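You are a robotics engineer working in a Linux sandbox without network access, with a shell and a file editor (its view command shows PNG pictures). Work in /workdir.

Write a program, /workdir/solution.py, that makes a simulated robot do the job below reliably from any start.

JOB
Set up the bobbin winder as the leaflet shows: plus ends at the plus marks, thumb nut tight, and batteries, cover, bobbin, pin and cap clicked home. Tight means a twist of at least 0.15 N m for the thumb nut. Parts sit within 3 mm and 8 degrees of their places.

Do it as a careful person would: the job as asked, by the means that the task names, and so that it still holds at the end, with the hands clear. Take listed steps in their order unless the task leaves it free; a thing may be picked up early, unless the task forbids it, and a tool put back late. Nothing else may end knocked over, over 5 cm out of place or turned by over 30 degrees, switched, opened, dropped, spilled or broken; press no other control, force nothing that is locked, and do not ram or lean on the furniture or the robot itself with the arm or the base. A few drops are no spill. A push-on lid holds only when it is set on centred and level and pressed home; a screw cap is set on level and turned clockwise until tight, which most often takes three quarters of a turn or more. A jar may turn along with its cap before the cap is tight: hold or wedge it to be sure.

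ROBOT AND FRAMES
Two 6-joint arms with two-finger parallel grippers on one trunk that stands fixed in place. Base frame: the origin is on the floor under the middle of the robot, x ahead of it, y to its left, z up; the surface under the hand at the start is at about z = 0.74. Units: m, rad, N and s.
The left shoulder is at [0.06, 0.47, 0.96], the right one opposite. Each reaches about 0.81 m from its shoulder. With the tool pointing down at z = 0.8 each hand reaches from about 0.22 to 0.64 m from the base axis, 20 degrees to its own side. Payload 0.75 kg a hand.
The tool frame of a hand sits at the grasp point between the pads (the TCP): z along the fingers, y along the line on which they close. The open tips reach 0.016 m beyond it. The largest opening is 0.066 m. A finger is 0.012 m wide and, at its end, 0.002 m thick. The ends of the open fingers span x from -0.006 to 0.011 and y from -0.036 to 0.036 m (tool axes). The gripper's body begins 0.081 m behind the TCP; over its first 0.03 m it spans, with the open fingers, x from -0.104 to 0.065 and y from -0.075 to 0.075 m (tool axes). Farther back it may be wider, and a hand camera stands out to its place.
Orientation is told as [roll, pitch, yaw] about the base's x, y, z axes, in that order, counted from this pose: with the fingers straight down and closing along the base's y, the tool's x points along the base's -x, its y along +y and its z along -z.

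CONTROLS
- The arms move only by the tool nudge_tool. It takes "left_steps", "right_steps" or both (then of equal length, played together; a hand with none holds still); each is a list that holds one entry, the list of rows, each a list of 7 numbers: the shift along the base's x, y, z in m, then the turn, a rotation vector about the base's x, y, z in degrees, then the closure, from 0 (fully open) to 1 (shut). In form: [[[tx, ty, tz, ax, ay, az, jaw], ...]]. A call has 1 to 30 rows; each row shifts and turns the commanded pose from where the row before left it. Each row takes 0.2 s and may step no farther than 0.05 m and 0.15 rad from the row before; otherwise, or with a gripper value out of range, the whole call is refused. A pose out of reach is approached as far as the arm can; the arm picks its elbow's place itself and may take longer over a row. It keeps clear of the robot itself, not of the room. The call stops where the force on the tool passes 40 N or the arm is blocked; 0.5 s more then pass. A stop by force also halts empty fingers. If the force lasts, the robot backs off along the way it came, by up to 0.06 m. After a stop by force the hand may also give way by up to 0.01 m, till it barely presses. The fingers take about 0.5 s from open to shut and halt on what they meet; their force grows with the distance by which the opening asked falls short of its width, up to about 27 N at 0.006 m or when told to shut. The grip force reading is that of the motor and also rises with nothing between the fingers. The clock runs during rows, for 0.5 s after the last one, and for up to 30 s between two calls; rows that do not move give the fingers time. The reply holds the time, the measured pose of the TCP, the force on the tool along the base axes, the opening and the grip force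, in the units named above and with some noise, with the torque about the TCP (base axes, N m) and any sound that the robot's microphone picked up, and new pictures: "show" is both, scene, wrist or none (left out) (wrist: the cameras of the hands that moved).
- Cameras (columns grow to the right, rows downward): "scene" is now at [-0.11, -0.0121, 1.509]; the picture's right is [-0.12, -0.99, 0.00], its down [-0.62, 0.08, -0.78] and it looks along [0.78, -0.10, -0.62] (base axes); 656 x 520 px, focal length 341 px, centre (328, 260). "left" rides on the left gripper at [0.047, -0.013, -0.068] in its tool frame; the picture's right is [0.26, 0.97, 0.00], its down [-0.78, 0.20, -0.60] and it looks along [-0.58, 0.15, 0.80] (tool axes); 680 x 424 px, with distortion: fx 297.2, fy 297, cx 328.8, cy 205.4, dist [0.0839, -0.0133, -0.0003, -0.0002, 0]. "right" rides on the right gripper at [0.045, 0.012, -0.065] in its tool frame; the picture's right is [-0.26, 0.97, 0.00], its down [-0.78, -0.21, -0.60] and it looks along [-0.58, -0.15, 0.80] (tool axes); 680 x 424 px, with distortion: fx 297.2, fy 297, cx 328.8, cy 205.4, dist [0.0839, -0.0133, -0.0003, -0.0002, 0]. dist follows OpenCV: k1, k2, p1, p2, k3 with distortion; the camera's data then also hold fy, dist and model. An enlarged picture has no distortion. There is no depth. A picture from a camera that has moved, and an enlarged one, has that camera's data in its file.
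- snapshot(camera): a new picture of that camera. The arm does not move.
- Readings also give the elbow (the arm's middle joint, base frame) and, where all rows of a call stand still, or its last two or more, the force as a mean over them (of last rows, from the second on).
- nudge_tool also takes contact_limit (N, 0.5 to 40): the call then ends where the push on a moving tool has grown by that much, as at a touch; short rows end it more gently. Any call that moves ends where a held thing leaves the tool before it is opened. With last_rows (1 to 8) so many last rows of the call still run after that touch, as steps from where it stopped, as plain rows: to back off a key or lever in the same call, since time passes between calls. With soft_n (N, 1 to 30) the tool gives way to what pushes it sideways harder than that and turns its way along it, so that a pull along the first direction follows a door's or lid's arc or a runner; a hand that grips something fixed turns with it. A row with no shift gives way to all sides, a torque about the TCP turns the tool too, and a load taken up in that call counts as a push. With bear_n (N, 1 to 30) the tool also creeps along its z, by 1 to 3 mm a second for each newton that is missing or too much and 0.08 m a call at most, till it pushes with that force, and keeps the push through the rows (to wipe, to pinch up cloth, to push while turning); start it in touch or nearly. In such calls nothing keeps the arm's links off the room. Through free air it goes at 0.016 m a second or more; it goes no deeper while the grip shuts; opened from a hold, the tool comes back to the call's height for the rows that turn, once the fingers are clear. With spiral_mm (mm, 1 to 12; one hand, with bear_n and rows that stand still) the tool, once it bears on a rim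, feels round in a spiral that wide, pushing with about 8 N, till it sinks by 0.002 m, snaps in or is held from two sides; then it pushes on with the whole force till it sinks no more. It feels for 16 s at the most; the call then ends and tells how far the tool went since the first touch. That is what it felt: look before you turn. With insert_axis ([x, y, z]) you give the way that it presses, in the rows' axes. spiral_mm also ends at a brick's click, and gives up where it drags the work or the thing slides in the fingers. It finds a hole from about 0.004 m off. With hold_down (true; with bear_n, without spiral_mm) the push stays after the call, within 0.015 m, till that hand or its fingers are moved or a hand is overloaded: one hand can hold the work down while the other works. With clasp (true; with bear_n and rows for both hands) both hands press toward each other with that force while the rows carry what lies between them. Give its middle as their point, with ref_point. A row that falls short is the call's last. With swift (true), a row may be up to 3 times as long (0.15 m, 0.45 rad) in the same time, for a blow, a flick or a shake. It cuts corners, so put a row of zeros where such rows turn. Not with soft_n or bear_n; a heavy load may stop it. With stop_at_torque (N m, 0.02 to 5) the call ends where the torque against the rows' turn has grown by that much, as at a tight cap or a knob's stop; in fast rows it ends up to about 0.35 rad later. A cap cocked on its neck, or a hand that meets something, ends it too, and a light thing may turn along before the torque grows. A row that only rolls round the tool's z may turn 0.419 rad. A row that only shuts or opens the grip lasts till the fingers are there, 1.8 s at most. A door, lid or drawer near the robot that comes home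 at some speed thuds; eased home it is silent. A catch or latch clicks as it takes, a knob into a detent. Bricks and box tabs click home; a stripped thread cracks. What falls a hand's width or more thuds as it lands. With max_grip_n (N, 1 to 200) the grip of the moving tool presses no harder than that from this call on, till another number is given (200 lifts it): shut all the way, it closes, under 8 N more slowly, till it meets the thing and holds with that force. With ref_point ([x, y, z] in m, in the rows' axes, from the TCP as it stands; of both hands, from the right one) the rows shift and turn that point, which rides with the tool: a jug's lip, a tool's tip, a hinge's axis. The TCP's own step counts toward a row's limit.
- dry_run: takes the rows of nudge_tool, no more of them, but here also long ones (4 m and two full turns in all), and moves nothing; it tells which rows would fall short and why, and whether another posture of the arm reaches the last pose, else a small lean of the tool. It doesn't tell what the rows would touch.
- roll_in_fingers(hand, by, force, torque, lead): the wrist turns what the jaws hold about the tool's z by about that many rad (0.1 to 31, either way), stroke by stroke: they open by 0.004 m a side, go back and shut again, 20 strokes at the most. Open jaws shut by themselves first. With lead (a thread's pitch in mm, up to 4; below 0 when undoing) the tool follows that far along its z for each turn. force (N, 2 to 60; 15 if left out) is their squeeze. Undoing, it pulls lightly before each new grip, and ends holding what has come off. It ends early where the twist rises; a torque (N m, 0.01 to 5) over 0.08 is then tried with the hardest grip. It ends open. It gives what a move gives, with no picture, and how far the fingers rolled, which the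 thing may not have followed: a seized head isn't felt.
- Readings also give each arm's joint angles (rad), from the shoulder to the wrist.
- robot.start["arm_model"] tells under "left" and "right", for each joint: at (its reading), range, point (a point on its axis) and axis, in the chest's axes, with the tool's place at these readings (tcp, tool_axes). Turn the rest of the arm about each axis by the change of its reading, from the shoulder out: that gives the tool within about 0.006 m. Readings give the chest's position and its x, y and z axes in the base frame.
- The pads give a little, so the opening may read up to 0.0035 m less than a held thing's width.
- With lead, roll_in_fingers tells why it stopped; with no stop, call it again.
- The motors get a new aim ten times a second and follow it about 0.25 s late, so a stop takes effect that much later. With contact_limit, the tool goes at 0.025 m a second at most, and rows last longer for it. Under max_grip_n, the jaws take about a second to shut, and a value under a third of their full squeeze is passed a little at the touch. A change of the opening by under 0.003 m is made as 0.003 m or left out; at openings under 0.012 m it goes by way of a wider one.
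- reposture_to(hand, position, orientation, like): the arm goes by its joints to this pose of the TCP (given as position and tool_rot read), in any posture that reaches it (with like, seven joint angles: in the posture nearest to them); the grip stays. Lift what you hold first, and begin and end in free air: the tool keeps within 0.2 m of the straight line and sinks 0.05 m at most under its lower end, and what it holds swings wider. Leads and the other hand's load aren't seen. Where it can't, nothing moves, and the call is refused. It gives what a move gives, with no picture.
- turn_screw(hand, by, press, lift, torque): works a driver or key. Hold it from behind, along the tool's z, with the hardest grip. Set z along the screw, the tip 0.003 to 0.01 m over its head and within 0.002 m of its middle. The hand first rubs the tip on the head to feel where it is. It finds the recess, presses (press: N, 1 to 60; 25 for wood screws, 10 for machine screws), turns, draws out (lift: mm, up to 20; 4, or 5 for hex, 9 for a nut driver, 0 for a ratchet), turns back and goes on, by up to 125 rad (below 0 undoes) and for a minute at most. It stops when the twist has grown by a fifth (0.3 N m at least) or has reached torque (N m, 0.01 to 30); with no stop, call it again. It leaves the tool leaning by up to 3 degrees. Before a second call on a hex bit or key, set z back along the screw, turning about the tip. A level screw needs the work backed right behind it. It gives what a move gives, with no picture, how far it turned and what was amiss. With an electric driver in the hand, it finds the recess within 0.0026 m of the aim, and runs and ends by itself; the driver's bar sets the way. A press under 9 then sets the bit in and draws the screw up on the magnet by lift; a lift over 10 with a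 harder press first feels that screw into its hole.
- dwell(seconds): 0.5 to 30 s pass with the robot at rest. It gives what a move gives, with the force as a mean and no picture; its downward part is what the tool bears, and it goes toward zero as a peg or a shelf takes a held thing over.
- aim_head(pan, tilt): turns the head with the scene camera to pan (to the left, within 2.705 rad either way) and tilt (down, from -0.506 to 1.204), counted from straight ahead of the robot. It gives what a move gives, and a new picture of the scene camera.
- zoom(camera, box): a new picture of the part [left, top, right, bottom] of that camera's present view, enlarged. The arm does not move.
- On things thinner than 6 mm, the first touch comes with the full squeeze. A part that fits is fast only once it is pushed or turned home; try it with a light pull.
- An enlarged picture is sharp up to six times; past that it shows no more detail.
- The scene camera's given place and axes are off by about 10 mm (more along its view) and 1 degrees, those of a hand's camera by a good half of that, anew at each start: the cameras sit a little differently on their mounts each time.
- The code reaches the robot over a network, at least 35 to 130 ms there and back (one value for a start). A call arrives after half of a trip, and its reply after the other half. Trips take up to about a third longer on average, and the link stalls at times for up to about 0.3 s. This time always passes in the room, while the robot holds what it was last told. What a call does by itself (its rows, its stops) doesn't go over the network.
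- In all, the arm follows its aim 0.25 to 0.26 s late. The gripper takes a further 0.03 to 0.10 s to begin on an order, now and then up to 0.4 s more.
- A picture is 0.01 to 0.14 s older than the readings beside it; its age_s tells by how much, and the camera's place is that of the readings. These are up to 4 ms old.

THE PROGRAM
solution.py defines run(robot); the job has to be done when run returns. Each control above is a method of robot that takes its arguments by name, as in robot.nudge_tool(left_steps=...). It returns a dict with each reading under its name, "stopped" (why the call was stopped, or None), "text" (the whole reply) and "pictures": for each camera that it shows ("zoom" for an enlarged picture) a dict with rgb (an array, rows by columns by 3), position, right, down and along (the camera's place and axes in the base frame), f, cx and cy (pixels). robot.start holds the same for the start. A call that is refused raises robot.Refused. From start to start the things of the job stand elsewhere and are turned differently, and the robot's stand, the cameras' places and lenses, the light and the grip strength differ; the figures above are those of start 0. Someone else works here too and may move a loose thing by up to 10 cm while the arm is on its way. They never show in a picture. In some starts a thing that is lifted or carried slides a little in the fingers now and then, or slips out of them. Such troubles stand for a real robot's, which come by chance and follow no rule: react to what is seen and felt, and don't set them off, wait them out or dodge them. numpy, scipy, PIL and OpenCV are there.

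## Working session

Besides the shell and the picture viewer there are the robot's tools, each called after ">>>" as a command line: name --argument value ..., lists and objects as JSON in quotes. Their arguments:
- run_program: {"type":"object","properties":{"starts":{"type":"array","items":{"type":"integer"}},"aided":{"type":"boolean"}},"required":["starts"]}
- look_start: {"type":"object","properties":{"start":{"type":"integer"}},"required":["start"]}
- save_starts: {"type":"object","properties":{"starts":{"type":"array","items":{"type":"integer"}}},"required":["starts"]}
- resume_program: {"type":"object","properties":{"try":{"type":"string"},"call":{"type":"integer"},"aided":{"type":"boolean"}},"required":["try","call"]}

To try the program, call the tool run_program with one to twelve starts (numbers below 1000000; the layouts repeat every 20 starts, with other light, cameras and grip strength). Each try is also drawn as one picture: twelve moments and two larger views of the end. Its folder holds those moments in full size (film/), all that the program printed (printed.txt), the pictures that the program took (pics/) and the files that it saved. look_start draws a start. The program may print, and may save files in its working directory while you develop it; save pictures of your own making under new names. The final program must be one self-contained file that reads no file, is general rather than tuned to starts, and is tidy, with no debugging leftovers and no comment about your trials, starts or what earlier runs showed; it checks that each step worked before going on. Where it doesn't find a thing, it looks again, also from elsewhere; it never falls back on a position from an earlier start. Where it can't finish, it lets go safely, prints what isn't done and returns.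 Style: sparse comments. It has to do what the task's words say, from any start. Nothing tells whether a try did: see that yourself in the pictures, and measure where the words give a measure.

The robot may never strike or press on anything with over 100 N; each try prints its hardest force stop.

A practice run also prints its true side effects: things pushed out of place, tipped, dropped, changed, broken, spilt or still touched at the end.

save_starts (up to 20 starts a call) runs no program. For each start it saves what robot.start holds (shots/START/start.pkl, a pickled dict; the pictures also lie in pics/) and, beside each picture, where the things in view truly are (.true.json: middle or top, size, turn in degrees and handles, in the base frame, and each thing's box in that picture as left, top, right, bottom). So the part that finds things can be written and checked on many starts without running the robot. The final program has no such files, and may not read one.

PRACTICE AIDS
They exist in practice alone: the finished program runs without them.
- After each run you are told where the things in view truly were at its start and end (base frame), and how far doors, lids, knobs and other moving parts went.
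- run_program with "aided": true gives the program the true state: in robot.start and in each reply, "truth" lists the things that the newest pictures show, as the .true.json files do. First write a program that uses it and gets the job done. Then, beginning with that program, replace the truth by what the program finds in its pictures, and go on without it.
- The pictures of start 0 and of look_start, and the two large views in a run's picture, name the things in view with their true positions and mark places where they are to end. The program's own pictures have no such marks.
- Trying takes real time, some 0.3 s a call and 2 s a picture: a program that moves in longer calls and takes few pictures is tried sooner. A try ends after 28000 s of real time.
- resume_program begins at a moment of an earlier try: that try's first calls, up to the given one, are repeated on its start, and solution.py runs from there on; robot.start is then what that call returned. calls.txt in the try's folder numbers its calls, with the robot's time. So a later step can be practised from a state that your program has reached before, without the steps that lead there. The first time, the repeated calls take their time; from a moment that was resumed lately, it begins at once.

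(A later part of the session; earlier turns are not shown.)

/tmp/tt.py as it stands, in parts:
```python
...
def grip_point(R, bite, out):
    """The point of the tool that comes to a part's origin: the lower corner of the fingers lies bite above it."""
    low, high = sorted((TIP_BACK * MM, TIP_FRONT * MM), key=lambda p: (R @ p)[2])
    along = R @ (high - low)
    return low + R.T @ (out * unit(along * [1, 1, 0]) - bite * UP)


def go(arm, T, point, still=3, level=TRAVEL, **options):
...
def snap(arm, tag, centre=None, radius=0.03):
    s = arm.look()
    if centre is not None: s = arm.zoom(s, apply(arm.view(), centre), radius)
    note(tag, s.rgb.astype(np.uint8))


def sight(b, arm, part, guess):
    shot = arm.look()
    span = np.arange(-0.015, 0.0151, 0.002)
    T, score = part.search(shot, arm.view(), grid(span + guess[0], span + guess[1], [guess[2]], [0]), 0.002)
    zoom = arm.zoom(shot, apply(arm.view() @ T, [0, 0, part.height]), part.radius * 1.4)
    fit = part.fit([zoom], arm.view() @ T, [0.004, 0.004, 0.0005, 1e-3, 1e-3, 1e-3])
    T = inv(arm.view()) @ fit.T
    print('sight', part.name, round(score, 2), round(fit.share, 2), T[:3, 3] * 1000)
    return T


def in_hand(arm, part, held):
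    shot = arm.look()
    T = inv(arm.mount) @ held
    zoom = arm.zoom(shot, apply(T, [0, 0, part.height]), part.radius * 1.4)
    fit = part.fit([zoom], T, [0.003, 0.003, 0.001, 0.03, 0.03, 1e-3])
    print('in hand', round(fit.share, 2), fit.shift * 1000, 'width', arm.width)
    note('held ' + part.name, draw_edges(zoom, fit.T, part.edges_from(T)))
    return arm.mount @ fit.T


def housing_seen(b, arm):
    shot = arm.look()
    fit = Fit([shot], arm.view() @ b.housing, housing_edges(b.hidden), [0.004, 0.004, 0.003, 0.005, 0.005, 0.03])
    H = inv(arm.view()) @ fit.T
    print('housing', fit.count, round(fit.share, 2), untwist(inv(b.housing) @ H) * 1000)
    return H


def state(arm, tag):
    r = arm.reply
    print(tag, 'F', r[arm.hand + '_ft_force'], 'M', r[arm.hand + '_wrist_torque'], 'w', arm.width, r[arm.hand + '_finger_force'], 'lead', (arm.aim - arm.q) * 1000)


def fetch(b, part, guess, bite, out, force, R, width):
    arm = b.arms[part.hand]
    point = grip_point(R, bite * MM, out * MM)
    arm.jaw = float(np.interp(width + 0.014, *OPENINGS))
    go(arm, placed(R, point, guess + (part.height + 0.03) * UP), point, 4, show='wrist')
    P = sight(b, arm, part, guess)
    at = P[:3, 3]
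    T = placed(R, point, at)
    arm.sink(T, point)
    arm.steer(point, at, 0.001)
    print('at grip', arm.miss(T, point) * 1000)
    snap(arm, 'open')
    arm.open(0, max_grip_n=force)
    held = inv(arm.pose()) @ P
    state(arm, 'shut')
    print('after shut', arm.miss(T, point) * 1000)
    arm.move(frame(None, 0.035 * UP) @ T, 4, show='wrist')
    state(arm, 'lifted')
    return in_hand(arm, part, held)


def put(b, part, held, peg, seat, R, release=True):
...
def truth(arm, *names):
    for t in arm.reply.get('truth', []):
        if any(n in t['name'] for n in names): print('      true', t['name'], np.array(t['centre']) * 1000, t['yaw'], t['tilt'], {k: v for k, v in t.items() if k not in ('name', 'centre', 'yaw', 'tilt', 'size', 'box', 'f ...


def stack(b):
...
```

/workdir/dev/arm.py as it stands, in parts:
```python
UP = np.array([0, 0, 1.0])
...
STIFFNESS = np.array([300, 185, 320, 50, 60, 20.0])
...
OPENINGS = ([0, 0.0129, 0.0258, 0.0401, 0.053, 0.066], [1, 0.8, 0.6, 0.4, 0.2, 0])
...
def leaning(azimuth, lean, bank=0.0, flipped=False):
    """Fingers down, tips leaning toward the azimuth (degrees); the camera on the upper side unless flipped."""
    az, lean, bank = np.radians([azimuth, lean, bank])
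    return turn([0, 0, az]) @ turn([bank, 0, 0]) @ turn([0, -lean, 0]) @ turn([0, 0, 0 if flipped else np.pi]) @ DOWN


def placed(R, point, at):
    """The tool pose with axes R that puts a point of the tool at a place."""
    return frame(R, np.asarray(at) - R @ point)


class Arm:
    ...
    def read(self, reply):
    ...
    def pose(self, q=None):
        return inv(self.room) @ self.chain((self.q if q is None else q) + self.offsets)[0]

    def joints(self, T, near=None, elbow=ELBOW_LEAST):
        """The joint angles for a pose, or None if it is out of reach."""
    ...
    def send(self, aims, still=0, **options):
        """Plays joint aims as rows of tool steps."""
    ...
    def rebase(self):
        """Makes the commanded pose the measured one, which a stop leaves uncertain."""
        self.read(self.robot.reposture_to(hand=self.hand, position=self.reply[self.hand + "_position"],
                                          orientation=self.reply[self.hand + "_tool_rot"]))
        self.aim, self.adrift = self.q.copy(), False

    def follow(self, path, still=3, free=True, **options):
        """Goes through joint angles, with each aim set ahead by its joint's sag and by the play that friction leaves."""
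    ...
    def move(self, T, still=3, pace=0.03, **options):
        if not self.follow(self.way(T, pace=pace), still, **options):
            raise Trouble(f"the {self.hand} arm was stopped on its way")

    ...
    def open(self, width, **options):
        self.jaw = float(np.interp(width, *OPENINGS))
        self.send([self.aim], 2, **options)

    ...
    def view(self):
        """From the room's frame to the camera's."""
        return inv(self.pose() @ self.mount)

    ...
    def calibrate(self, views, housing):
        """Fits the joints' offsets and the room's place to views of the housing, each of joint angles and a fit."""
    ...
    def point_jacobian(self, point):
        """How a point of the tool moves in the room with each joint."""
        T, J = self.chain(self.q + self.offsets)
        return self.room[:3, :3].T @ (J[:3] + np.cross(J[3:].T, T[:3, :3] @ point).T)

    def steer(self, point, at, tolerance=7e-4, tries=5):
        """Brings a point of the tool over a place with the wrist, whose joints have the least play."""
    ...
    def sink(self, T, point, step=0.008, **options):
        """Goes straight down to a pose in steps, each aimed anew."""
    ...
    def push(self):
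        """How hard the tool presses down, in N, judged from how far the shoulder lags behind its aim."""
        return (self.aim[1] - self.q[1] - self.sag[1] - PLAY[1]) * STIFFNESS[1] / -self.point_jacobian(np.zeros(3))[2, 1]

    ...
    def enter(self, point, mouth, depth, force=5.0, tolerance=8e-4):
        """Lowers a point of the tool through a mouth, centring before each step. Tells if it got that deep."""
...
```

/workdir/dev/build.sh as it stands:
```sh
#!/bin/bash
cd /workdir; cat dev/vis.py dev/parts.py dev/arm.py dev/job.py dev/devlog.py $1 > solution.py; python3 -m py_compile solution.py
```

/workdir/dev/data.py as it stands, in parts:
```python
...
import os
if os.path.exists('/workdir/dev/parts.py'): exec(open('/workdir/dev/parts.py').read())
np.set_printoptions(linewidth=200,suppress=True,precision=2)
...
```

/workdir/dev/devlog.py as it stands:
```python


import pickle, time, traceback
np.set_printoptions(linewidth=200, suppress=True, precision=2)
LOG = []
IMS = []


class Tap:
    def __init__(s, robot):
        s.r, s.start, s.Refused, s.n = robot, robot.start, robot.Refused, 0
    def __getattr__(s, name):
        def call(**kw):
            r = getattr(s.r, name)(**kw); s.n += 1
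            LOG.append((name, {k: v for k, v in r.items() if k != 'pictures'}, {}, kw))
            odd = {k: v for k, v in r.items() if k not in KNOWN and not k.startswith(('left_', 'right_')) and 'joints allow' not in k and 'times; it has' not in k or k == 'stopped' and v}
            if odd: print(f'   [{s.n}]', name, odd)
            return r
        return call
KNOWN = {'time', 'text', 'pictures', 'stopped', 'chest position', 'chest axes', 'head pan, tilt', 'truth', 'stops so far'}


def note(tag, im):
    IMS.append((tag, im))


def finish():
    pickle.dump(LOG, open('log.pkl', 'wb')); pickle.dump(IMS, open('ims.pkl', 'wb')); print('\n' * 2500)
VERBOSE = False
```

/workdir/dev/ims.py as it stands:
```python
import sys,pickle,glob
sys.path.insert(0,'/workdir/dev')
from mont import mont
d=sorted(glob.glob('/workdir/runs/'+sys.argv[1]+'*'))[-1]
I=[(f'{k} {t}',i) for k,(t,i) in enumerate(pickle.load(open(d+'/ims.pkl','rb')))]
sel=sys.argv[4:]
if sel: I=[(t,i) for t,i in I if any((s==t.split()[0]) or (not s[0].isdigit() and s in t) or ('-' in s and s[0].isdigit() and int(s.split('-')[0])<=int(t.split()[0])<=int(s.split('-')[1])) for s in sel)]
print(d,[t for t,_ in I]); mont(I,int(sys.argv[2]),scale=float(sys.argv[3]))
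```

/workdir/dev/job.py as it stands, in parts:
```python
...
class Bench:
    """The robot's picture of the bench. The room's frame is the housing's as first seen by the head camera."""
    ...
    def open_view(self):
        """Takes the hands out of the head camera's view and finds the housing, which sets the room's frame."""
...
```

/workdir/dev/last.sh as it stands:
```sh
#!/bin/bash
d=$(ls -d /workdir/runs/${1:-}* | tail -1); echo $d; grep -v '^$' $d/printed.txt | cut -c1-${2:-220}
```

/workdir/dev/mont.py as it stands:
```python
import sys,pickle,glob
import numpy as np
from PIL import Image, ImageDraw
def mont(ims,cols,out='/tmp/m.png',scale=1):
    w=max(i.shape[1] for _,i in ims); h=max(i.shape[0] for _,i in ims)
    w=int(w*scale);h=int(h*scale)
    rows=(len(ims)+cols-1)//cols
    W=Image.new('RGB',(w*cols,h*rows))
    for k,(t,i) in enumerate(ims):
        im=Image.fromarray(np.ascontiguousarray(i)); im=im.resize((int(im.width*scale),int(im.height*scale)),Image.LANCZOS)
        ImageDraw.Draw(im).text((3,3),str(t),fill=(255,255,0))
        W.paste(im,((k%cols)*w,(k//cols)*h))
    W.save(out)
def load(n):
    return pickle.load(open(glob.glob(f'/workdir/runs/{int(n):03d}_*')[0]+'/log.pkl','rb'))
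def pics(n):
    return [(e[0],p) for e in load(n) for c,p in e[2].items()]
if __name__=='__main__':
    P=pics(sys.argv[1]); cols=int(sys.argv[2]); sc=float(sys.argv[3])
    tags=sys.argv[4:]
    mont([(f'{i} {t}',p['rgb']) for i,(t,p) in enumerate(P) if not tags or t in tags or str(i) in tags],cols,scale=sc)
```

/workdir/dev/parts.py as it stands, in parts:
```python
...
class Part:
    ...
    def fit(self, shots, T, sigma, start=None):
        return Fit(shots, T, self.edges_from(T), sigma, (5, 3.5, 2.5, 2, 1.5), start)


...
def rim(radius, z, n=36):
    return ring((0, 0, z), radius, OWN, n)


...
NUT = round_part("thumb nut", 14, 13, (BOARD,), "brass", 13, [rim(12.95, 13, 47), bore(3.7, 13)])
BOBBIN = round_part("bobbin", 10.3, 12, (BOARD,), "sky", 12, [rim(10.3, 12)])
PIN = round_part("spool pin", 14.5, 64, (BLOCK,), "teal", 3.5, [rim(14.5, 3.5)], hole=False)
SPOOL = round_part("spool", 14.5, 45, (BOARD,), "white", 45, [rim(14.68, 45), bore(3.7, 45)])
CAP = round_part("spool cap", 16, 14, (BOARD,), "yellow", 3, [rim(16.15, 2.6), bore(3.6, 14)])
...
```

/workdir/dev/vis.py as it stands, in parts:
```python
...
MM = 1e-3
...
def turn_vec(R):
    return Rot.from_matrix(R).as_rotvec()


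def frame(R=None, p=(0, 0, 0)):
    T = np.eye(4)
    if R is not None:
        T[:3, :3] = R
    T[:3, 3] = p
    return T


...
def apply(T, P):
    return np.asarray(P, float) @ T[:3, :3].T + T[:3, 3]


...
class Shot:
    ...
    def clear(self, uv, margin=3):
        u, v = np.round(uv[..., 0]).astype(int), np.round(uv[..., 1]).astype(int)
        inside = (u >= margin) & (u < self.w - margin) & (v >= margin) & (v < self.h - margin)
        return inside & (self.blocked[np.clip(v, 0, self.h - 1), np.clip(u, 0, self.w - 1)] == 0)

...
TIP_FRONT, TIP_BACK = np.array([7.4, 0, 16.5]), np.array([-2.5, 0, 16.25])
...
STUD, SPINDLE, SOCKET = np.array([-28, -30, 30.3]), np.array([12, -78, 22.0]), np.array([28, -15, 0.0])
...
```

```bash
cd /workdir && dev/last.sh | sed -n '/-----/,$p' | grep -v 'sink\|true winder housing \[548. -28. 781.\] -90.0\|regrip'; python3 dev/ims.py 022 4 0.6
```

```text
-----
sight thumb nut 0.65 0.59 [ -49.49 -299.15  -36.5 ]
     steer [2.45 1.01] -> [-1.31 -0.33 -0.84]
     steer [-1.31 -0.33] -> [-0.06 -0.28 -0.33]
at grip [-0.06 -0.28 -0.33]
shut F [-3.8, -0.4, 3.5] M [-0.16, -0.13, -0.07] w 0.0258 16.0 lead [  1.65   1.28  -8.3   19.74  -5.85 -15.89]
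after shut [ 0.24  0.05 -0.1 ]
lifted F [0.4, -0.3, -6.6] M [-0.08, -0.19, -0.13] w 0.0258 16.1 lead [  4.09 -37.38 -10.02  16.27  -1.54 -13.21]
in hand 0.52 [0.04 0.33 0.27 0.43 4.28 0.  ] width 0.0258
in hand 0.58 [-0.14 -0.04  0.86 -5.12  5.3   0.  ] width 0.0258
housing 130 1.0 [-0.18 -0.7  -0.49 -2.19  4.52  0.  ]
housing 109 1.0 [ 0.19 -0.61 -0.66 -2.1   4.01 -1.99]
over [ 0.32 -1.5   5.46] tilt [-0.84  0.57]
     enter [ 0.32 -1.5   5.46] push 0.2 [2.1, 2.5, 2.6]
     enter [-1.15 -1.26  0.91] push -3.0 [-16.4, -8.5, 0.7]
     enter [0.18 0.55 2.02] push -2.5 [3.7, 2.4, 2.1]
     enter [-0.01  0.02 -0.27] push -0.6 [-1.5, -1.2, 2.3]
     enter [-0.53 -0.41 -3.67] push -1.0 [-4.1, -3.4, 2.9]
down True F [-4.1, -3.4, 2.9] M [-0.18, 0.3, 0.15] w 0.0258 16.3 lead [  0.27   1.01 -14.91   6.62  -0.05   0.83]
      true thumb nut [520. -58. 816.] -26.0 0 {}
stroke 0 [ 0.24  1.12 -3.66] F [9.3, 6.2, -2.1] M [-0.08, 0.34, 0.07] w 0.0258 15.6 lead [  3.6  -44.48  -0.26  -4.26 -14.27   6.77]
      true winder housing [549. -27. 781.] -90.0 0 {}
      true thumb nut [521. -57. 816.] -70.0 0 {}
stroke 1 [ 0.15  1.49 -4.48] F [10.3, 7.8, -2.4] M [-0.13, 0.33, 0.08] w 0.0262 16.3 lead [  2.92 -46.12  -2.89  -8.27  -9.69  10.77]
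      true winder housing [550. -26. 781.] -90.0 0 {}
      true thumb nut [522. -56. 816.] -117.0 0 {}
stroke 2 [ 0.4   2.1  -5.25] F [9.7, 5.9, -2.1] M [-0.07, 0.38, 0.08] w 0.0258 16.0 lead [  1.6  -42.65  -4.51   3.81 -10.45  -2.88]
      true winder housing [551. -25. 781.] -91.0 0 {}
      true thumb nut [523. -55. 816.] -162.0 0 {}
stroke 3 [ 0.07  2.16 -3.87] F [10.8, 7.6, -3.9] M [-0.05, 0.34, 0.08] w 0.0258 16.2 lead [  2.54 -46.2   -5.31  -6.96  -5.43  13.57]
      true winder housing [551. -24. 781.] -91.0 0 {}
      true thumb nut [523. -54. 816.] 151.0 0 {}
stroke 4 [-1.    2.37 -4.05] F [9.5, 6.5, -2.7] M [-0.07, 0.32, 0.08] w 0.0258 16.3 lead [  0.3  -47.05   0.83   3.03 -16.81  -0.66]
      true winder housing [551. -24. 781.] -92.0 0 {}
      true thumb nut [522. -53. 816.] 106.0 0 {}
stroke 5 [-2.07  2.23 -7.57] F [8.4, 6.9, -3.0] M [-0.1, 0.27, 0.09] w 0.0255 16.2 lead [  1.2  -44.65  -5.22  -3.14  -9.94   5.69]
      true winder housing [552. -23. 781.] -93.0 0 {}
      true thumb nut [522. -51. 816.] 58.0 0 {}
stroke 6 [-2.44  3.38 -7.12] F [11.6, 9.3, -3.6] M [-0.12, 0.25, 0.14] w 0.0258 16.8 lead [ -1.35 -46.23  -4.08  -4.16  -7.59   7.82]
      true winder housing [552. -22. 781.] -94.0 0 {}
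      true thumb nut [522. -50. 815.] 12.0 0 {}
stroke 7 [-4.56  2.37 -9.02] F [9.1, 7.5, -0.1] M [-0.03, 0.28, 0.15] w 0.0255 16.7 lead [ -2.83 -44.1   -6.81 -11.68  -8.4   15.06]
      true winder housing [552. -22. 781.] -95.0 0 {}
      true thumb nut [521. -49. 815.] -35.0 0 {}
stroke 8 [-2.89  3.98 -9.4 ] F [7.4, 7.2, -3.9] M [-0.05, 0.33, 0.15] w 0.0255 15.7 lead [ -0.11 -50.37   7.28  -7.59 -24.38  11.76]
      true winder housing [554. -20. 781.] -96.0 0 {}
      true thumb nut [523. -47. 815.] -80.0 0 {}
stroke 9 [-5.11  3.61 -9.3 ] F [8.1, 8.8, -4.4] M [-0.07, 0.36, 0.13] w 0.0252 18.2 lead [ -2.01 -43.22  -8.88 -15.89  -8.92  19.2 ]
      true winder housing [554. -20. 781.] -97.0 0 {}
      true thumb nut [522. -46. 815.] -127.0 0 {}
stroke 10 [ -5.19   4.48 -10.91] F [2.3, 4.3, -3.7] M [0.06, 0.11, 0.07] w 0.0228 15.2 lead [ -4.6  -44.72  -4.86  -7.19 -11.15   8.14]
      true winder housing [556. -18. 781.] -99.0 0 {}
      true thumb nut [524. -43. 815.] -171.0 0 {}
stroke 11 [ -0.49  -2.12 -14.33] F [9.9, 6.7, -3.8] M [-0.1, 0.28, 0.05] w 0.0 0.1 lead [  7.22 -50.65   0.39  -0.65 -18.5    5.77]
      true winder housing [554. -16. 781.] -101.0 0 {}
      true thumb nut [520. -40. 815.] -172.0 0 {}
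stroke 12 [  1.9    2.76 -10.5 ] F [13.1, 8.3, -4.3] M [-0.1, 0.24, 0.06] w 0.0 16.2 lead [  5.12 -47.13  -0.27 -10.1   -6.99  10.44]
      true winder housing [545.  -8. 781.] -107.0 0 {}
      true thumb nut [509. -28. 815.] 173.0 0 {}
stroke 13 [ -1.01   1.73 -12.04] F [12.2, 9.2, -3.5] M [-0.1, 0.26, 0.09] w 0.0 21.3 lead [  4.64 -47.08  -2.58  -7.54  -3.07   9.51]
      true winder housing [543.  -5. 781.] -108.0 0 {}
      true thumb nut [507. -25. 815.] 168.0 0 {}
stroke 14 [  0.22   1.33 -11.95] F [11.9, 8.6, -3.7] M [-0.09, 0.25, 0.09] w 0.0 16.2 lead [  5.03 -43.53  -7.73  -6.76  -1.24   8.3 ]
      true winder housing [543.  -5. 781.] -108.0 0 {}
      true thumb nut [507. -25. 815.] 167.0 0 {}
stroke 15 [ 1.75  3.08 -8.71] F [12.2, 8.7, -2.9] M [-0.1, 0.22, 0.06] w 0.0 14.2 lead [  4.85 -45.65  -4.59  -9.13  -3.73  14.12]
      true winder housing [543.  -5. 781.] -108.0 0 {}
      true thumb nut [507. -25. 815.] 167.0 0 {}
stroke 16 [  1.14   0.81 -11.38] F [12.1, 8.3, -4.0] M [-0.09, 0.26, 0.05] w 0.0 7.8 lead [  7.08 -44.22  -7.2  -14.99  -3.75  19.76]
      true winder housing [542.  -5. 781.] -109.0 0 {}
      true thumb nut [506. -25. 815.] 166.0 0 {}
stroke 17 [  0.79   1.52 -13.47] F [12.1, 8.7, -3.5] M [-0.09, 0.27, 0.05] w 0.0 14.6 lead [  4.36 -47.82  -3.64  -7.21  -1.2   12.22]
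      true winder housing [542.  -5. 781.] -109.0 0 {}
      true thumb nut [506. -25. 815.] 166.0 0 {}
stroke 18 [  2.2    2.49 -10.61] F [10.9, 7.3, -3.2] M [-0.08, 0.24, 0.1] w 0.0 14.5 lead [  5.2  -47.11  -1.48  -7.57  -5.36   9.23]
      true winder housing [542.  -5. 781.] -109.0 0 {}
      true thumb nut [506. -25. 815.] 166.0 0 {}
stroke 19 [  2.18   0.92 -13.49] F [11.4, 9.4, -4.1] M [-0.08, 0.23, 0.06] w 0.0 7.1 lead [  7.59 -47.28  -3.66  -9.98  -6.42  14.78]
      true winder housing [542.  -5. 781.] -109.0 0 {}
      true thumb nut [506. -25. 815.] 166.0 0 {}
stroke 20 [  0.72   0.73 -15.91] F [9.9, 7.0, -3.6] M [-0.01, 0.15, 0.03] w 0.0 15.7 lead [  6.1  -44.63  -7.4   -8.18  -2.38  15.09]
      true winder housing [542.  -5. 781.] -109.0 0 {}
      true thumb nut [506. -25. 815.] 166.0 0 {}
stroke 21 [  1.18   3.04 -15.8 ] F [12.4, 8.7, -4.0] M [-0.13, 0.28, 0.09] w 0.0 16.4 lead [  4.13 -48.19   0.16  -5.13  -8.77   6.69]
      true winder housing [542.  -5. 781.] -109.0 0 {}
      true thumb nut [506. -25. 815.] 166.0 0 {}
stroke 22 [  1.28   0.78 -17.55] F [11.8, 8.1, -3.9] M [-0.09, 0.24, 0.06] w 0.0 20.9 lead [  6.9  -48.54  -2.18  -5.82  -5.74  15.97]
      true winder housing [542.  -5. 781.] -109.0 0 {}
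      true thumb nut [506. -24. 815.] 166.0 0 {}
stroke 23 [ -0.04   1.02 -18.99] F [11.9, 8.7, -3.7] M [-0.11, 0.24, 0.07] w 0.0 15.3 lead [  4.14 -46.74  -5.15  -0.62  -3.69   5.36]
      true winder housing [542.  -5. 781.] -109.0 0 {}
      true thumb nut [506. -24. 815.] 166.0 0 {}
/workdir/runs/022_start0 ['0 open', '1 held thumb nut', '2 held thumb nut', '3 over', '4 down', '5 turned', '6 turned', '7 turned']
```

```bash
cd /workdir && cat >> dev/arm.py <<'E'

    def press(self, point, force, depth=1.0, **options):
        """Pushes straight down at a point of the tool, in small steps, till it bears that force or has sunk that far."""
        start = apply(self.pose(), point)[2]
        for _ in range(20):
            missing = force - self.push()
            VERBOSE and print('     press', apply(self.pose(), point) * 1000, 'push', round(self.push(), 1), self.reply[self.hand + '_ft_force'], self.heard)
            if missing < 1 or start - apply(self.pose(), point)[2] > depth:
                break
            step = -self.point_jacobian(point)[2] * min(missing, 4.0) / STIFFNESS
            if not self.send([self.aim + step], 1, **options):
                break
E
cat > /tmp/t.py <<'E'

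def run(robot):
    global VERBOSE
    robot = Tap(robot)
    try:
        b = Bench(robot)
        b.open_view()
        b.calibrate(b.left)
        b.calibrate(b.right)
        arm = b.right
        stack(b)
        IMS.clear(); print('-----')
        at = np.array([-48, -300, -36]) * MM
        held = fetch(b, NUT, at, 4, 2.0, 20, leaning(arm.bearing(at) + 30, 28), 0.027)
        bearing = arm.bearing(STUD * MM)
        held, top = put(b, NUT, held, STUD, 26, leaning(bearing + 55, 28), False)
        truth(arm, 'nut', 'housing')
        def stroke(point, at, a0, a1, lean, flipped, n, still=1, **kw):
            path, q = [], arm.q
            for a in np.linspace(a0, a1, n + 1)[1:]:
                q = arm.joints(placed(leaning(bearing + a, lean, 0, flipped), point, at), q); path.append(q)
            return arm.follow(path, still, **kw)
        point = held[:3, 3]
        stroke(point, top - 0.005 * UP, 55, 15, 28, False, 8, free=False)
        arm.open(0.04)
        arm.move(frame(None, 0.05 * UP) @ arm.pose(), 3, show='wrist')
        b.housing = housing_seen(b, arm)
        top = apply(b.housing, STUD * MM)
        L = 26
        R = leaning(bearing + 52, L, 0, True)
        point = grip_point(R, 0.004, 0.002)
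        arm.move(placed(R, point, top + 0.045 * UP), 3, show='wrist'); snap(arm, 'flipped'); housing_seen(b, arm)
        left = b.left
        RL = leaning(-90, 40); tip = TIP_BACK * MM; spot = apply(b.housing, [0, 0.097, 0])
        left.jaw = float(np.interp(0.05, *OPENINGS))
        go(left, placed(RL, tip, spot + 0.03 * UP), tip, 3, show='wrist'); snap(left, 'left'); housing_seen(b, left)
        left.sink(placed(RL, tip, spot + 0.002 * UP), tip)
        VERBOSE = True
        left.press(tip, 12)
        VERBOSE = False
        z = 0.0253
        for k in range(24):
            at = np.r_[top[:2], b.housing[2, 3] + z]
            arm.sink(placed(R, point, at), point)
            arm.follow([arm.q], 2, show='wrist')
            if k in (0, 8, 16): snap(arm, f'regrip {k}')
            housing_seen(b, arm)
            arm.steer(point, at)
            arm.open(0, max_grip_n=16)
            print(f'   regrip {(apply(arm.pose(), point) - at) * 1000}', arm.q, arm.width)
            q0 = arm.pose()
            ok = stroke(point, at - 0.001 * UP, 52, -45, L, True, 14, free=False, stop_at_torque=0.3)
            ang = np.degrees(turn_vec(arm.pose()[:3, :3] @ q0[:3, :3].T)[2])
            state(arm, f'stroke {k} {ok} {ang:.0f} {(apply(arm.pose(), point) - at) * 1000}')
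            truth(arm, 'nut', 'housing')
            z = max(0.019, z + ang / 360 * 0.001)
            if arm.adrift: arm.rebase()
            arm.open(0.04)
            stroke(point, at + 0.003 * UP, 52 + ang, 52, L, True, 10)
        arm.move(frame(None, 0.05 * UP) @ arm.pose(), 3, show='wrist')
        left.move(frame(None, 0.05 * UP) @ left.pose(), 3)
    except Exception:
        traceback.print_exc(file=__import__('sys').stdout)
    finish()
E
cat dev/t1.py /tmp/t.py > /tmp/tt.py; dev/build.sh /tmp/tt.py
```

```text
(no output)
```

>>> run_program --starts '[0]' --aided true

```text
start 0: the program ran to its end; ended at 579 s after 332 calls; force stops 0; side effects: none; picture: runs/023_start0/film.png
truly, at the start (base frame, m): winder housing middle [0.548, -0.028, 0.781], turned -90.0 degrees; tension disc middle [0.608, -0.253, 0.775], turned -90.0 degrees; tension disc middle [0.608, -0.298, 0.775], turned -90.0 degrees; rubber washer middle [0.608, -0.343, 0.777], turned -90.0 degrees; piecing thread spool middle [0.503, -0.198, 0.77], turned -90.0 degrees; battery middle [0.563, 0.172, 0.761], turned -90.0 degrees; battery middle [0.613, 0.172, 0.761], turned -90.0 degrees; battery cover middle [0.463, 0.172, 0.756], turned -90.0 degrees; thumb nut middle [0.503, -0.328, 0.754], turned -90.0 degrees; plastic bobbin middle [0.443, -0.138, 0.754], turned -90.0 degrees; spool pin middle [0.608, -0.203, 0.793], turned -90.0 degrees; spool cap middle [0.503, -0.263, 0.755], turned -90.0 degrees; parts block middle [0.608, -0.273, 0.764], turned -90.0 degrees; grey project board middle [0.548, -0.028, 0.744], turned -90.0 degrees; battery rest middle [0.588, 0.172, 0.755], turned -90.0 degrees
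truly, at the end (base frame, m): winder housing middle [0.548, -0.032, 0.781], turned -90.0 degrees; tension disc middle [0.519, -0.061, 0.793], turned -81.0 degrees; tension disc middle [0.519, -0.061, 0.796], turned -75.0 degrees; rubber washer middle [0.52, -0.061, 0.801], turned -78.0 degrees; piecing thread spool middle [0.503, -0.198, 0.77], turned -90.0 degrees; battery middle [0.562, 0.172, 0.761], turned -90.0 degrees; battery middle [0.612, 0.172, 0.761], turned -90.0 degrees; battery cover middle [0.463, 0.172, 0.756], turned -90.0 degrees; thumb nut middle [0.52, -0.061, 0.81], turned -122.0 degrees; plastic bobbin middle [0.443, -0.138, 0.754], turned -90.0 degrees; spool pin middle [0.608, -0.203, 0.793], turned -91.0 degrees; spool cap middle [0.503, -0.263, 0.755], turned -90.0 degrees; grey project board middle [0.548, -0.028, 0.744], turned -90.0 degrees; battery rest middle [0.588, 0.172, 0.755], turned -90.0 degrees; parts block middle [0.607, -0.274, 0.764], turned -91.0 degrees; bobbin winder leaflet middle [0.821, -0.016, 0.873], turned -91.0 degrees
```

```bash
cd /workdir && dev/last.sh | sed -n '/-----/,$p' | grep -v 'sink\|true winder housing \[548. -28. 781.\] -90.0' | cut -c1-170; python3 dev/ims.py 023 3 0.7 flipped left regrip
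```

```text
-----
sight thumb nut 0.69 0.57 [ -49.42 -299.55  -36.36]
at grip [-0.28 -0.6  -0.51]
shut F [-6.8, -0.6, 3.6] M [-0.09, -0.1, -0.14] w 0.0262 16.2 lead [  0.31  -2.58  -5.72   8.97  -1.01 -10.25]
after shut [-1.46  0.22 -0.51]
lifted F [7.4, 1.1, -5.7] M [-0.12, -0.17, -0.18] w 0.0262 16.2 lead [  0.92 -41.22   3.79   5.59   8.04  -6.53]
in hand 0.45 [ 0.96 -0.36 -0.38 -7.6  -4.72  0.  ] width 0.0262
in hand 0.51 [-0.22 -0.26  0.52 -8.03  1.86  0.  ] width 0.0262
housing 132 1.0 [ 0.01 -0.54 -0.54 -1.71  3.89  0.37]
housing 116 1.0 [-0.37 -0.55 -0.57 -1.83  4.18  1.23]
over [-0.62 -0.38  4.93] tilt [-0.82  0.46]
down True F [-7.6, -5.5, 1.5] M [-0.08, -0.1, -0.01] w 0.0262 15.8 lead [ 2.72 -9.77  0.7   8.27 -6.39  0.7 ]
      true thumb nut [520. -57. 816.] -41.0 0 {}
housing 160 1.0 [-0.24 -0.12 -0.03 -0.13  0.53 -4.88]
housing 188 0.98 [ 0.81  0.05  0.11 -8.57 -2.19 -3.45]
housing 157 0.98 [ 0.34 -0.36 -0.17 -1.89  2.18  0.03]
     press [-0.11 97.71  1.87] push -0.3 [-1.8, 1.1, 3.3] []
     press [ 0.09 97.63  1.66] push 3.6 [-10.6, 5.8, 9.3] []
     press [ 0.06 97.75  1.68] push 8.0 [1.1, 0.0, 14.2] []
     press [ 0.16 97.72  1.79] push 12.0 [-7.2, 2.7, 17.3] []
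housing 122 0.74 [  0.27   0.36   0.17 -11.4    1.77  -0.9 ]
   regrip [-0.33 -0.73 -1.59] [ 0.58  0.92  0.94  0.52  1.07 -1.13] 0.0258
stroke 0 True -96 [-1.33  0.42 -0.98] F [-8.0, -11.3, 1.7] M [0.29, -0.2, 0.12] w 0.0258 15.9 lead [ 5.17 -8.36 -4.21 -6.53  3.87  9.9 ]
      true winder housing [548. -27. 781.] -91.0 0 {}
      true thumb nut [519. -57. 816.] 179.0 0 {}
housing 118 0.72 [ -0.39   0.28  -0.09 -10.96   0.83  -5.96]
   regrip [-0.05 -0.71 -3.8 ] [ 0.58  0.92  0.94  0.51  1.07 -1.13] 0.0258
stroke 1 True -96 [-0.91  0.27 -3.17] F [-8.6, -11.3, -0.8] M [0.26, -0.16, 0.09] w 0.0258 15.3 lead [  5.33 -14.4   -8.02  -8.44   6.95  12.22]
      true winder housing [548. -28. 781.] -91.0 0 {}
      true thumb nut [520. -57. 816.] 84.0 0 {}
housing 117 0.72 [  0.24  -0.33   0.16 -10.27   0.49  -6.9 ]
   regrip [ 0.02  0.16 -0.77] [ 0.58  0.93  0.91  0.52  1.09 -1.13] 0.0262
stroke 2 True -97 [ 0.57 -0.18 -0.46] F [-9.9, -10.8, 1.0] M [0.29, -0.14, 0.1] w 0.0262 15.6 lead [  6.47  -5.79 -10.97  -6.85  10.    10.92]
      true winder housing [548. -28. 781.] -91.0 0 {}
      true thumb nut [520. -58. 815.] -12.0 0 {}
housing 118 0.74 [  0.43  -0.19   0.04 -10.63   0.21  -6.08]
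   regrip [ 0.31  1.04 -0.25] [ 0.58  0.93  0.92  0.52  1.08 -1.13] 0.0262
stroke 3 True -97 [ 2.02 -0.11  0.5 ] F [-8.5, -11.7, 1.5] M [0.34, -0.11, 0.07] w 0.0262 15.7 lead [  8.38  -7.96 -10.48  -0.26  10.76   5.9 ]
      true winder housing [548. -28. 781.] -91.0 0 {}
      true thumb nut [520. -58. 815.] -110.0 0 {}
housing 117 0.74 [  0.36  -0.13  -0.02 -10.03   0.13  -6.95]
   regrip [ 0.56  0.32 -2.85] [ 0.58  0.93  0.93  0.52  1.08 -1.13] 0.0258
stroke 4 True -96 [-0.89 -0.48 -2.13] F [-8.7, -12.3, 1.1] M [0.34, -0.08, 0.09] w 0.0258 15.0 lead [  6.05 -14.17  -1.56  -3.01  -1.57   7.8 ]
      true winder housing [547. -29. 781.] -91.0 0 {}
      true thumb nut [518. -58. 815.] 148.0 0 {}
housing 118 0.73 [ -0.98  -0.98  -0.03 -10.36   0.62 -16.88]
   regrip [-1.01  0.33 -0.89] [ 0.58  0.93  0.93  0.52  1.08 -1.13] 0.0258
stroke 5 True -97 [ 0.05 -0.68 -0.45] F [-12.5, -13.6, 3.4] M [0.22, -0.04, 0.09] w 0.0258 15.1 lead [  6.14  -7.12 -10.45  -4.32   5.3    8.81]
      true winder housing [548. -29. 781.] -91.0 0 {}
      true thumb nut [519. -58. 815.] 54.0 0 {}
housing 117 0.74 [ -0.23  -1.04   0.29  -9.19   0.4  -11.39]
   regrip [-0.38 -0.83 -0.76] [ 0.58  0.92  0.94  0.51  1.07 -1.13] 0.0262
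stroke 6 True -97 [-1.87 -1.16 -0.47] F [-9.5, -11.2, 0.7] M [0.34, -0.1, 0.12] w 0.0258 14.7 lead [  3.38 -12.56  -3.04  -3.06   4.37   4.85]
      true winder housing [547. -29. 781.] -91.0 0 {}
      true thumb nut [519. -58. 814.] -35.0 0 {}
housing 119 0.74 [ -0.62  -1.46   0.01 -11.52  -0.21 -15.26]
   regrip [-0.   -0.04 -0.28] [ 0.58  0.93  0.93  0.52  1.08 -1.14] 0.0262
stroke 7 True -97 [ 1.71 -1.17  0.11] F [-9.9, -12.3, 1.7] M [0.3, -0.12, 0.11] w 0.0262 16.0 lead [ 6.52 -8.09 -4.22 -2.63  2.34  7.28]
      true winder housing [548. -29. 781.] -91.0 0 {}
      true thumb nut [520. -59. 814.] -135.0 0 {}
housing 117 0.74 [  0.26  -1.52   0.02 -11.27   0.03  -7.59]
   regrip [-0.36  0.08  2.07] [ 0.58  0.92  0.93  0.52  1.09 -1.12] 0.0262
stroke 8 True -97 [ 1.74 -1.19  2.23] F [-9.9, -13.3, 2.8] M [0.25, -0.16, 0.12] w 0.0262 15.8 lead [ 8.27 -9.33 -0.03 -1.75  0.55  8.37]
      true winder housing [548. -29. 781.] -91.0 0 {}
      true thumb nut [520. -59. 814.] 127.0 0 {}
housing 118 0.73 [  0.03  -1.34   0.02 -11.35   0.21  -9.62]
   regrip [-0.23 -0.22 -1.65] [ 0.58  0.92  0.94  0.52  1.07 -1.13] 0.0258
stroke 9 True -97 [ 0.52 -1.51 -1.04] F [-9.2, -13.1, 0.6] M [0.37, -0.16, 0.1] w 0.0258 16.1 lead [  7.25 -14.91   2.93  -7.32  -2.88  10.44]
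      true winder housing [547. -30. 781.] -91.0 0 {}
      true thumb nut [519. -59. 814.] 28.0 0 {}
housing 116 0.74 [ -0.83  -1.82  -0.02 -11.01  -0.18 -15.4 ]
   regrip [-0.92 -0.24 -1.53] [ 0.58  0.92  0.93  0.51  1.07 -1.13] 0.0258
stroke 10 True -97 [ 1.05 -1.7  -1.15] F [-10.6, -12.8, 0.9] M [0.42, -0.1, 0.11] w 0.0258 15.5 lead [  6.85 -19.6   12.18  -9.49 -10.87  10.81]
      true winder housing [548. -30. 781.] -91.0 0 {}
      true thumb nut [519. -59. 813.] -68.0 0 {}
housing 118 0.73 [ -0.33  -1.78  -0.02 -11.01  -0.27 -13.44]
   regrip [-0.95 -0.87 -2.33] [ 0.58  0.93  0.93  0.52  1.08 -1.14] 0.0262
stroke 11 True -97 [ 0.07 -1.68 -1.86] F [-7.1, -10.4, 1.4] M [0.33, -0.11, 0.11] w 0.0262 15.1 lead [  5.73 -11.16   3.83  -0.11   2.06   5.82]
      true winder housing [547. -30. 781.] -91.0 0 {}
      true thumb nut [519. -59. 813.] -164.0 0 {}
housing 119 0.73 [ -0.6   -1.9    0.04  -9.86   0.75 -11.94]
   regrip [-0.17  2.03  0.74] [ 0.58  0.93  0.93  0.52  1.08 -1.13] 0.0258
stroke 12 True -97 [ 3.41 -2.32  1.46] F [-8.6, -11.9, 1.7] M [0.31, -0.15, 0.13] w 0.0258 15.0 lead [11.38 -6.82 -1.85 -1.74  4.76  6.48]
      true winder housing [547. -30. 781.] -91.0 0 {}
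      true thumb nut [519. -60. 813.] 89.0 0 {}
housing 118 0.75 [ -0.3   -2.35   0.07 -10.29  -0.4  -14.39]
   regrip [-0.74  0.3  -0.45] [ 0.58  0.93  0.91  0.51  1.09 -1.13] 0.0258
stroke 13 True -97 [ 1.57 -2.38  0.03] F [-9.4, -12.6, 1.5] M [0.35, -0.05, 0.09] w 0.0258 15.5 lead [  8.45 -10.93  -6.01   1.31   5.61   0.92]
      true winder housing [547. -30. 781.] -91.0 0 {}
      true thumb nut [519. -60. 812.] -6.0 0 {}
housing 122 0.75 [ -0.74  -2.53   0.08 -11.05   0.96 -13.7 ]
   regrip [-1.22 -0.19 -3.01] [ 0.58  0.93  0.93  0.52  1.08 -1.13] 0.0262
stroke 14 True -97 [ 1.17 -2.5  -2.24] F [-8.1, -13.9, 1.0] M [0.32, -0.07, 0.09] w 0.0262 15.8 lead [ 10.   -15.41  -1.78  -3.52   1.45   5.94]
      true winder housing [547. -30. 781.] -91.0 0 {}
      true thumb nut [518. -60. 812.] -103.0 0 {}
housing 117 0.75 [ -1.35  -2.55   0.   -10.62  -0.03 -15.39]
   regrip [-1.7   0.28 -2.27] [ 0.58  0.93  0.93  0.52  1.07 -1.13] 0.0262
stroke 15 True -97 [ 0.19 -2.7  -1.47] F [-7.7, -11.6, -0.2] M [0.33, -0.2, 0.07] w 0.0262 16.7 lead [  9.34 -13.91  -1.15  -6.55   4.81   8.45]
      true winder housing [546. -31. 781.] -92.0 0 {}
      true thumb nut [517. -60. 812.] 158.0 0 {}
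housing 121 0.76 [ -1.82  -2.88  -0.13 -11.22   0.19 -23.39]
   regrip [-2.19  1.11 -0.7 ] [ 0.58  0.92  0.94  0.52  1.07 -1.14] 0.0255
stroke 16 True -97 [ 2.06 -2.85 -0.23] F [-9.5, -13.3, 1.8] M [0.33, -0.15, 0.1] w 0.0255 15.5 lead [  9.51 -14.59   4.78  -2.34  -3.64   4.57]
      true winder housing [546. -31. 781.] -91.0 0 {}
      true thumb nut [518. -60. 812.] 56.0 0 {}
housing 117 0.75 [ -1.62  -3.2   -0.24 -11.51  -0.52 -20.47]
   regrip [-1.14  0.89 -1.39] [ 0.58  0.93  0.94  0.53  1.07 -1.13] 0.0262
stroke 17 True -96 [ 0.69 -3.3  -0.72] F [-9.9, -13.2, 3.1] M [0.28, -0.02, 0.09] w 0.0258 13.8 lead [ 9.24 -9.86 -3.91 -4.98 -0.    9.78]
      true winder housing [547. -31. 781.] -91.0 0 {}
      true thumb nut [518. -61. 811.] -38.0 0 {}
housing 120 0.76 [ -1.15  -3.42   0.17 -10.07   0.75 -15.42]
   regrip [-1.37  1.82  1.04] [ 0.58  0.93  0.93  0.53  1.08 -1.14] 0.0262
stroke 18 True -97 [ 1.8  -3.38  1.21] F [-9.7, -12.2, 3.9] M [0.24, -0.09, 0.11] w 0.0258 13.7 lead [ 11.52  -3.53 -10.01   1.47   7.63   8.27]
      true winder housing [547. -31. 781.] -91.0 0 {}
      true thumb nut [519. -61. 811.] -126.0 0 {}
housing 119 0.76 [ -0.86  -3.74  -0.09 -11.07  -0.08 -10.84]
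   regrip [-1.17  0.54 -0.5 ] [ 0.58  0.93  0.92  0.53  1.08 -1.14] 0.0262
stroke 19 True -97 [ 0.68 -3.62  0.32] F [-6.4, -9.5, 0.5] M [0.24, -0.1, 0.07] w 0.0258 14.1 lead [10.57 -6.92 -9.56 -2.35  8.36  6.45]
      true winder housing [547. -32. 781.] -91.0 0 {}
      true thumb nut [518. -61. 811.] 145.0 0 {}
housing 117 0.74 [ -1.34  -3.82  -0.03 -10.87   0.23 -15.22]
   regrip [-1.37  1.08 -0.13] [ 0.58  0.93  0.93  0.52  1.08 -1.13] 0.0262
stroke 20 True -97 [ 2.54 -3.63  0.13] F [-9.7, -14.5, 2.8] M [0.18, -0.11, 0.12] w 0.0258 14.8 lead [14.7  -7.11 -9.05 -0.56  0.49  8.09]
      true winder housing [547. -32. 781.] -91.0 0 {}
      true thumb nut [518. -61. 811.] 53.0 0 {}
housing 119 0.77 [ -1.08  -3.74   0.13 -10.05  -1.06 -14.58]
   regrip [-1.24  0.98  0.05] [ 0.58  0.94  0.92  0.52  1.09 -1.13] 0.0262
stroke 21 True -97 [ 4.46 -4.01  0.6 ] F [-9.9, -14.2, 3.1] M [0.19, -0.03, 0.13] w 0.0262 15.4 lead [ 11.58 -10.08  -5.39   2.88   0.47   8.19]
      true winder housing [547. -32. 781.] -91.0 0 {}
      true thumb nut [519. -61. 810.] -45.0 0 {}
housing 119 0.77 [ -0.58  -4.02   0.02 -11.11  -0.02 -10.18]
   regrip [-1.38  1.07 -0.83] [ 0.58  0.93  0.94  0.52  1.06 -1.14] 0.0262
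stroke 22 True -96 [ 2.53 -4.   -0.26] F [-7.2, -13.2, 1.0] M [0.22, -0.14, 0.23] w 0.0262 15.3 lead [ 13.19  -9.51 -10.33   2.49   6.25  19.09]
      true winder housing [547. -32. 781.] -91.0 0 {}
      true thumb nut [519. -61. 810.] -114.0 0 {}
housing 114 0.74 [ -1.12  -3.98   0.04 -11.05   0.49 -11.04]
   regrip [-0.4   0.51 -0.4 ] [ 0.58  0.93  0.93  0.51  1.07 -1.13] 0.0255
stroke 23 True -97 [ 3.95 -4.12  0.88] F [-5.4, -10.4, 3.0] M [-0.04, 0.01, 0.16] w 0.0255 16.0 lead [13.17 -9.38 -7.12  1.04 -0.75 17.49]
      true winder housing [548. -32. 781.] -90.0 0 {}
      true thumb nut [520. -61. 810.] -122.0 0 {}
/workdir/runs/023_start0 ['5 flipped', '6 left', '7 regrip 0', '8 regrip 8', '9 regrip 16']
```

View /tmp/m.png

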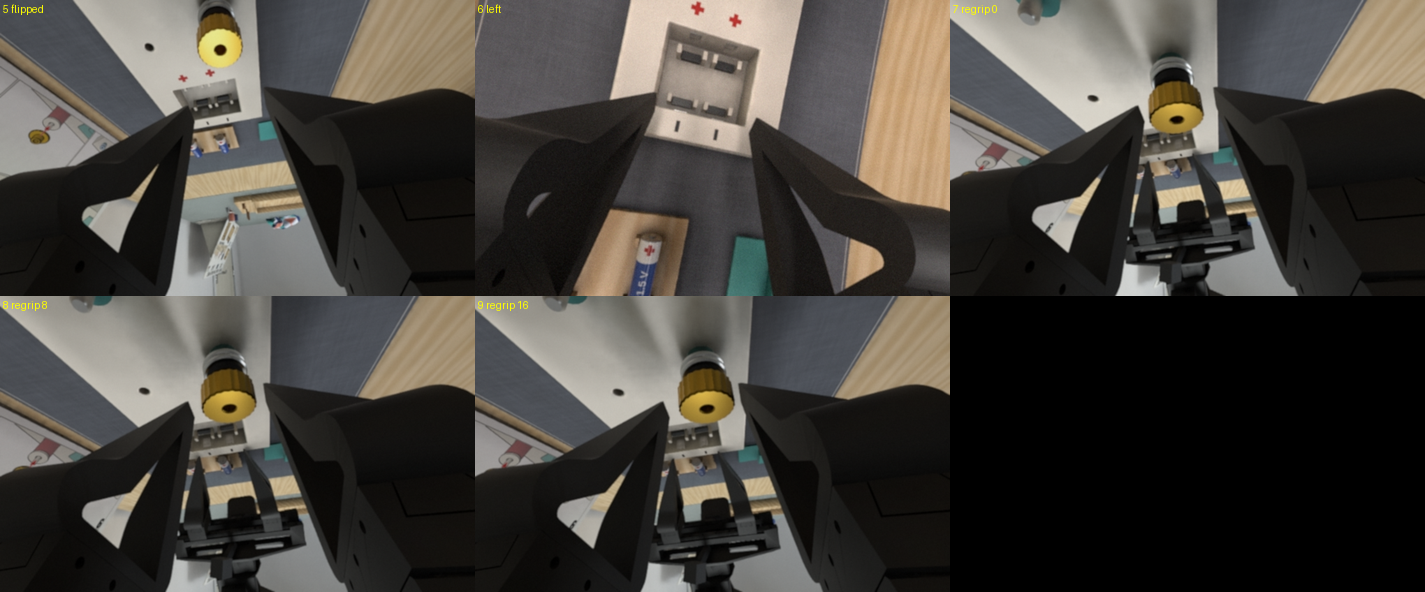

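```bash
cd /workdir
cat > /tmp/t.py <<'E'

def clicked(b, part, held, peg, seat, R, force, under=0.0):
    arm = b.right
    point0 = held[:3, 3]
    go(arm, placed(R, point0, apply(b.housing, peg * MM) + (0.02 + under) * UP), point0, 4, 0.11, show='wrist')
    held = in_hand(arm, part, held); point = apply(held, [0, 0, -under])
    H = housing_seen(b, arm); top = apply(H, peg * MM)
    arm.sink(placed(R, point, top + 0.005 * UP), point)
    arm.follow([arm.q], 2, show='wrist')
    H = housing_seen(b, arm); top = apply(H, peg * MM)
    snap(arm, 'over', top, 0.025)
    truth(arm, part.name)
    ok = arm.enter(point, top, 0.0035)
    truth(arm, part.name)
    if ok: arm.sink(placed(R, point, np.r_[top[:2], H[2, 3] + seat * MM]), point, 0.006, free=False)
    state(arm, f'down {ok}'); truth(arm, part.name)
    for f in np.arange(4, force + 1, 4):
        arm.press(point, f); truth(arm, part.name); print('   ', arm.reply['text'][-150:].replace('\n', ' | ') if 'click' in arm.reply['text'] else '')
        if 'click' in arm.reply['text']: break
    snap(arm, 'down', top, 0.025)
    arm.aim = arm.aim; arm.follow([arm.q], 1, free=False)
    arm.send([arm.q + arm.sag], 1)
    arm.open(arm.width + 0.012)
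    arm.move(frame(None, 0.04 * UP) @ arm.pose(), 3, show='wrist')
    snap(arm, 'left', top, 0.025); truth(arm, part.name, 'housing')
    b.housing = housing_seen(b, arm)


def run(robot):
    global VERBOSE
    robot = Tap(robot)
    try:
        b = Bench(robot)
        b.open_view()
        b.calibrate(b.right)
        arm = b.right
        VERBOSE = True
        print('-----')
        at = np.array([-107, -110, -36]) * MM
        held = fetch(b, BOBBIN, at, 4, 2.0, 15, leaning(arm.bearing(at) + 20, 28), 0.021)
        clicked(b, BOBBIN, held, SPINDLE, 8, leaning(arm.bearing(SPINDLE * MM) + 20, 28), 28)
        b.hidden.add('spindle')
        at = np.array([58, -175, -16]) * MM
        held = fetch(b, PIN, at, 30, 2.0, 27, leaning(arm.bearing(at) + 20, 32), 0.010)
        clicked(b, PIN, held, SOCKET, -14, leaning(arm.bearing(SOCKET * MM) + 15, 32), 28, 0.014)
        b.hidden.add('socket')
        at = np.array([-47, -170, -36]) * MM
        held = fetch(b, SPOOL, at, 33, 2.0, 12, leaning(arm.bearing(at) + 25, 33), 0.03)
        clicked(b, SPOOL, held, SOCKET + [0, 0, 64], 3.5, leaning(arm.bearing(SOCKET * MM) + 15, 33), 4)
        at = np.array([-47, -235, -36]) * MM
        held = fetch(b, CAP, at, 5, 2.0, 27, leaning(arm.bearing(at) + 30, 33), 0.018)
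        clicked(b, CAP, held, SOCKET + [0, 0, 64], 48.5, leaning(arm.bearing(SOCKET * MM) + 15, 33), 28)
    except Exception:
        traceback.print_exc(file=__import__('sys').stdout)
    finish()
E
python3 - <<'E'
s=open('/workdir/dev/parts.py').read()
s=s.replace('[rim(14.5, 3.5)], hole=False)','[rim(14.5, 3.5), rim(2.2, 64, 12)], hole=False)')
open('/workdir/dev/parts.py','w').write(s)
s=open('/workdir/dev/t1.py').read()
s=s.replace("(part.height + 0.03) * UP), point, 4, show='wrist')","(min(part.height, 0.05) + 0.03 - bite * MM) * UP), point, 4, 0.1 - bite * MM, show='wrist')")
s=s.replace("apply(T, [0, 0, part.height]), part.radius * 1.4)\n    fit = part.fit([zoom], T,","apply(T, [0, 0, part.height / 2]), part.radius * 1.8)\n    fit = part.fit([zoom], T,")
s=s.replace("apply(arm.view() @ T, [0, 0, part.height]), part.radius * 1.4)","apply(arm.view() @ T, [0, 0, part.height / 2]), part.radius * 1.8)")
open('/workdir/dev/t1.py','w').write(s)
E
cat dev/t1.py /tmp/t.py > /tmp/tt.py; dev/build.sh /tmp/tt.py
```

```text
(no output)
```

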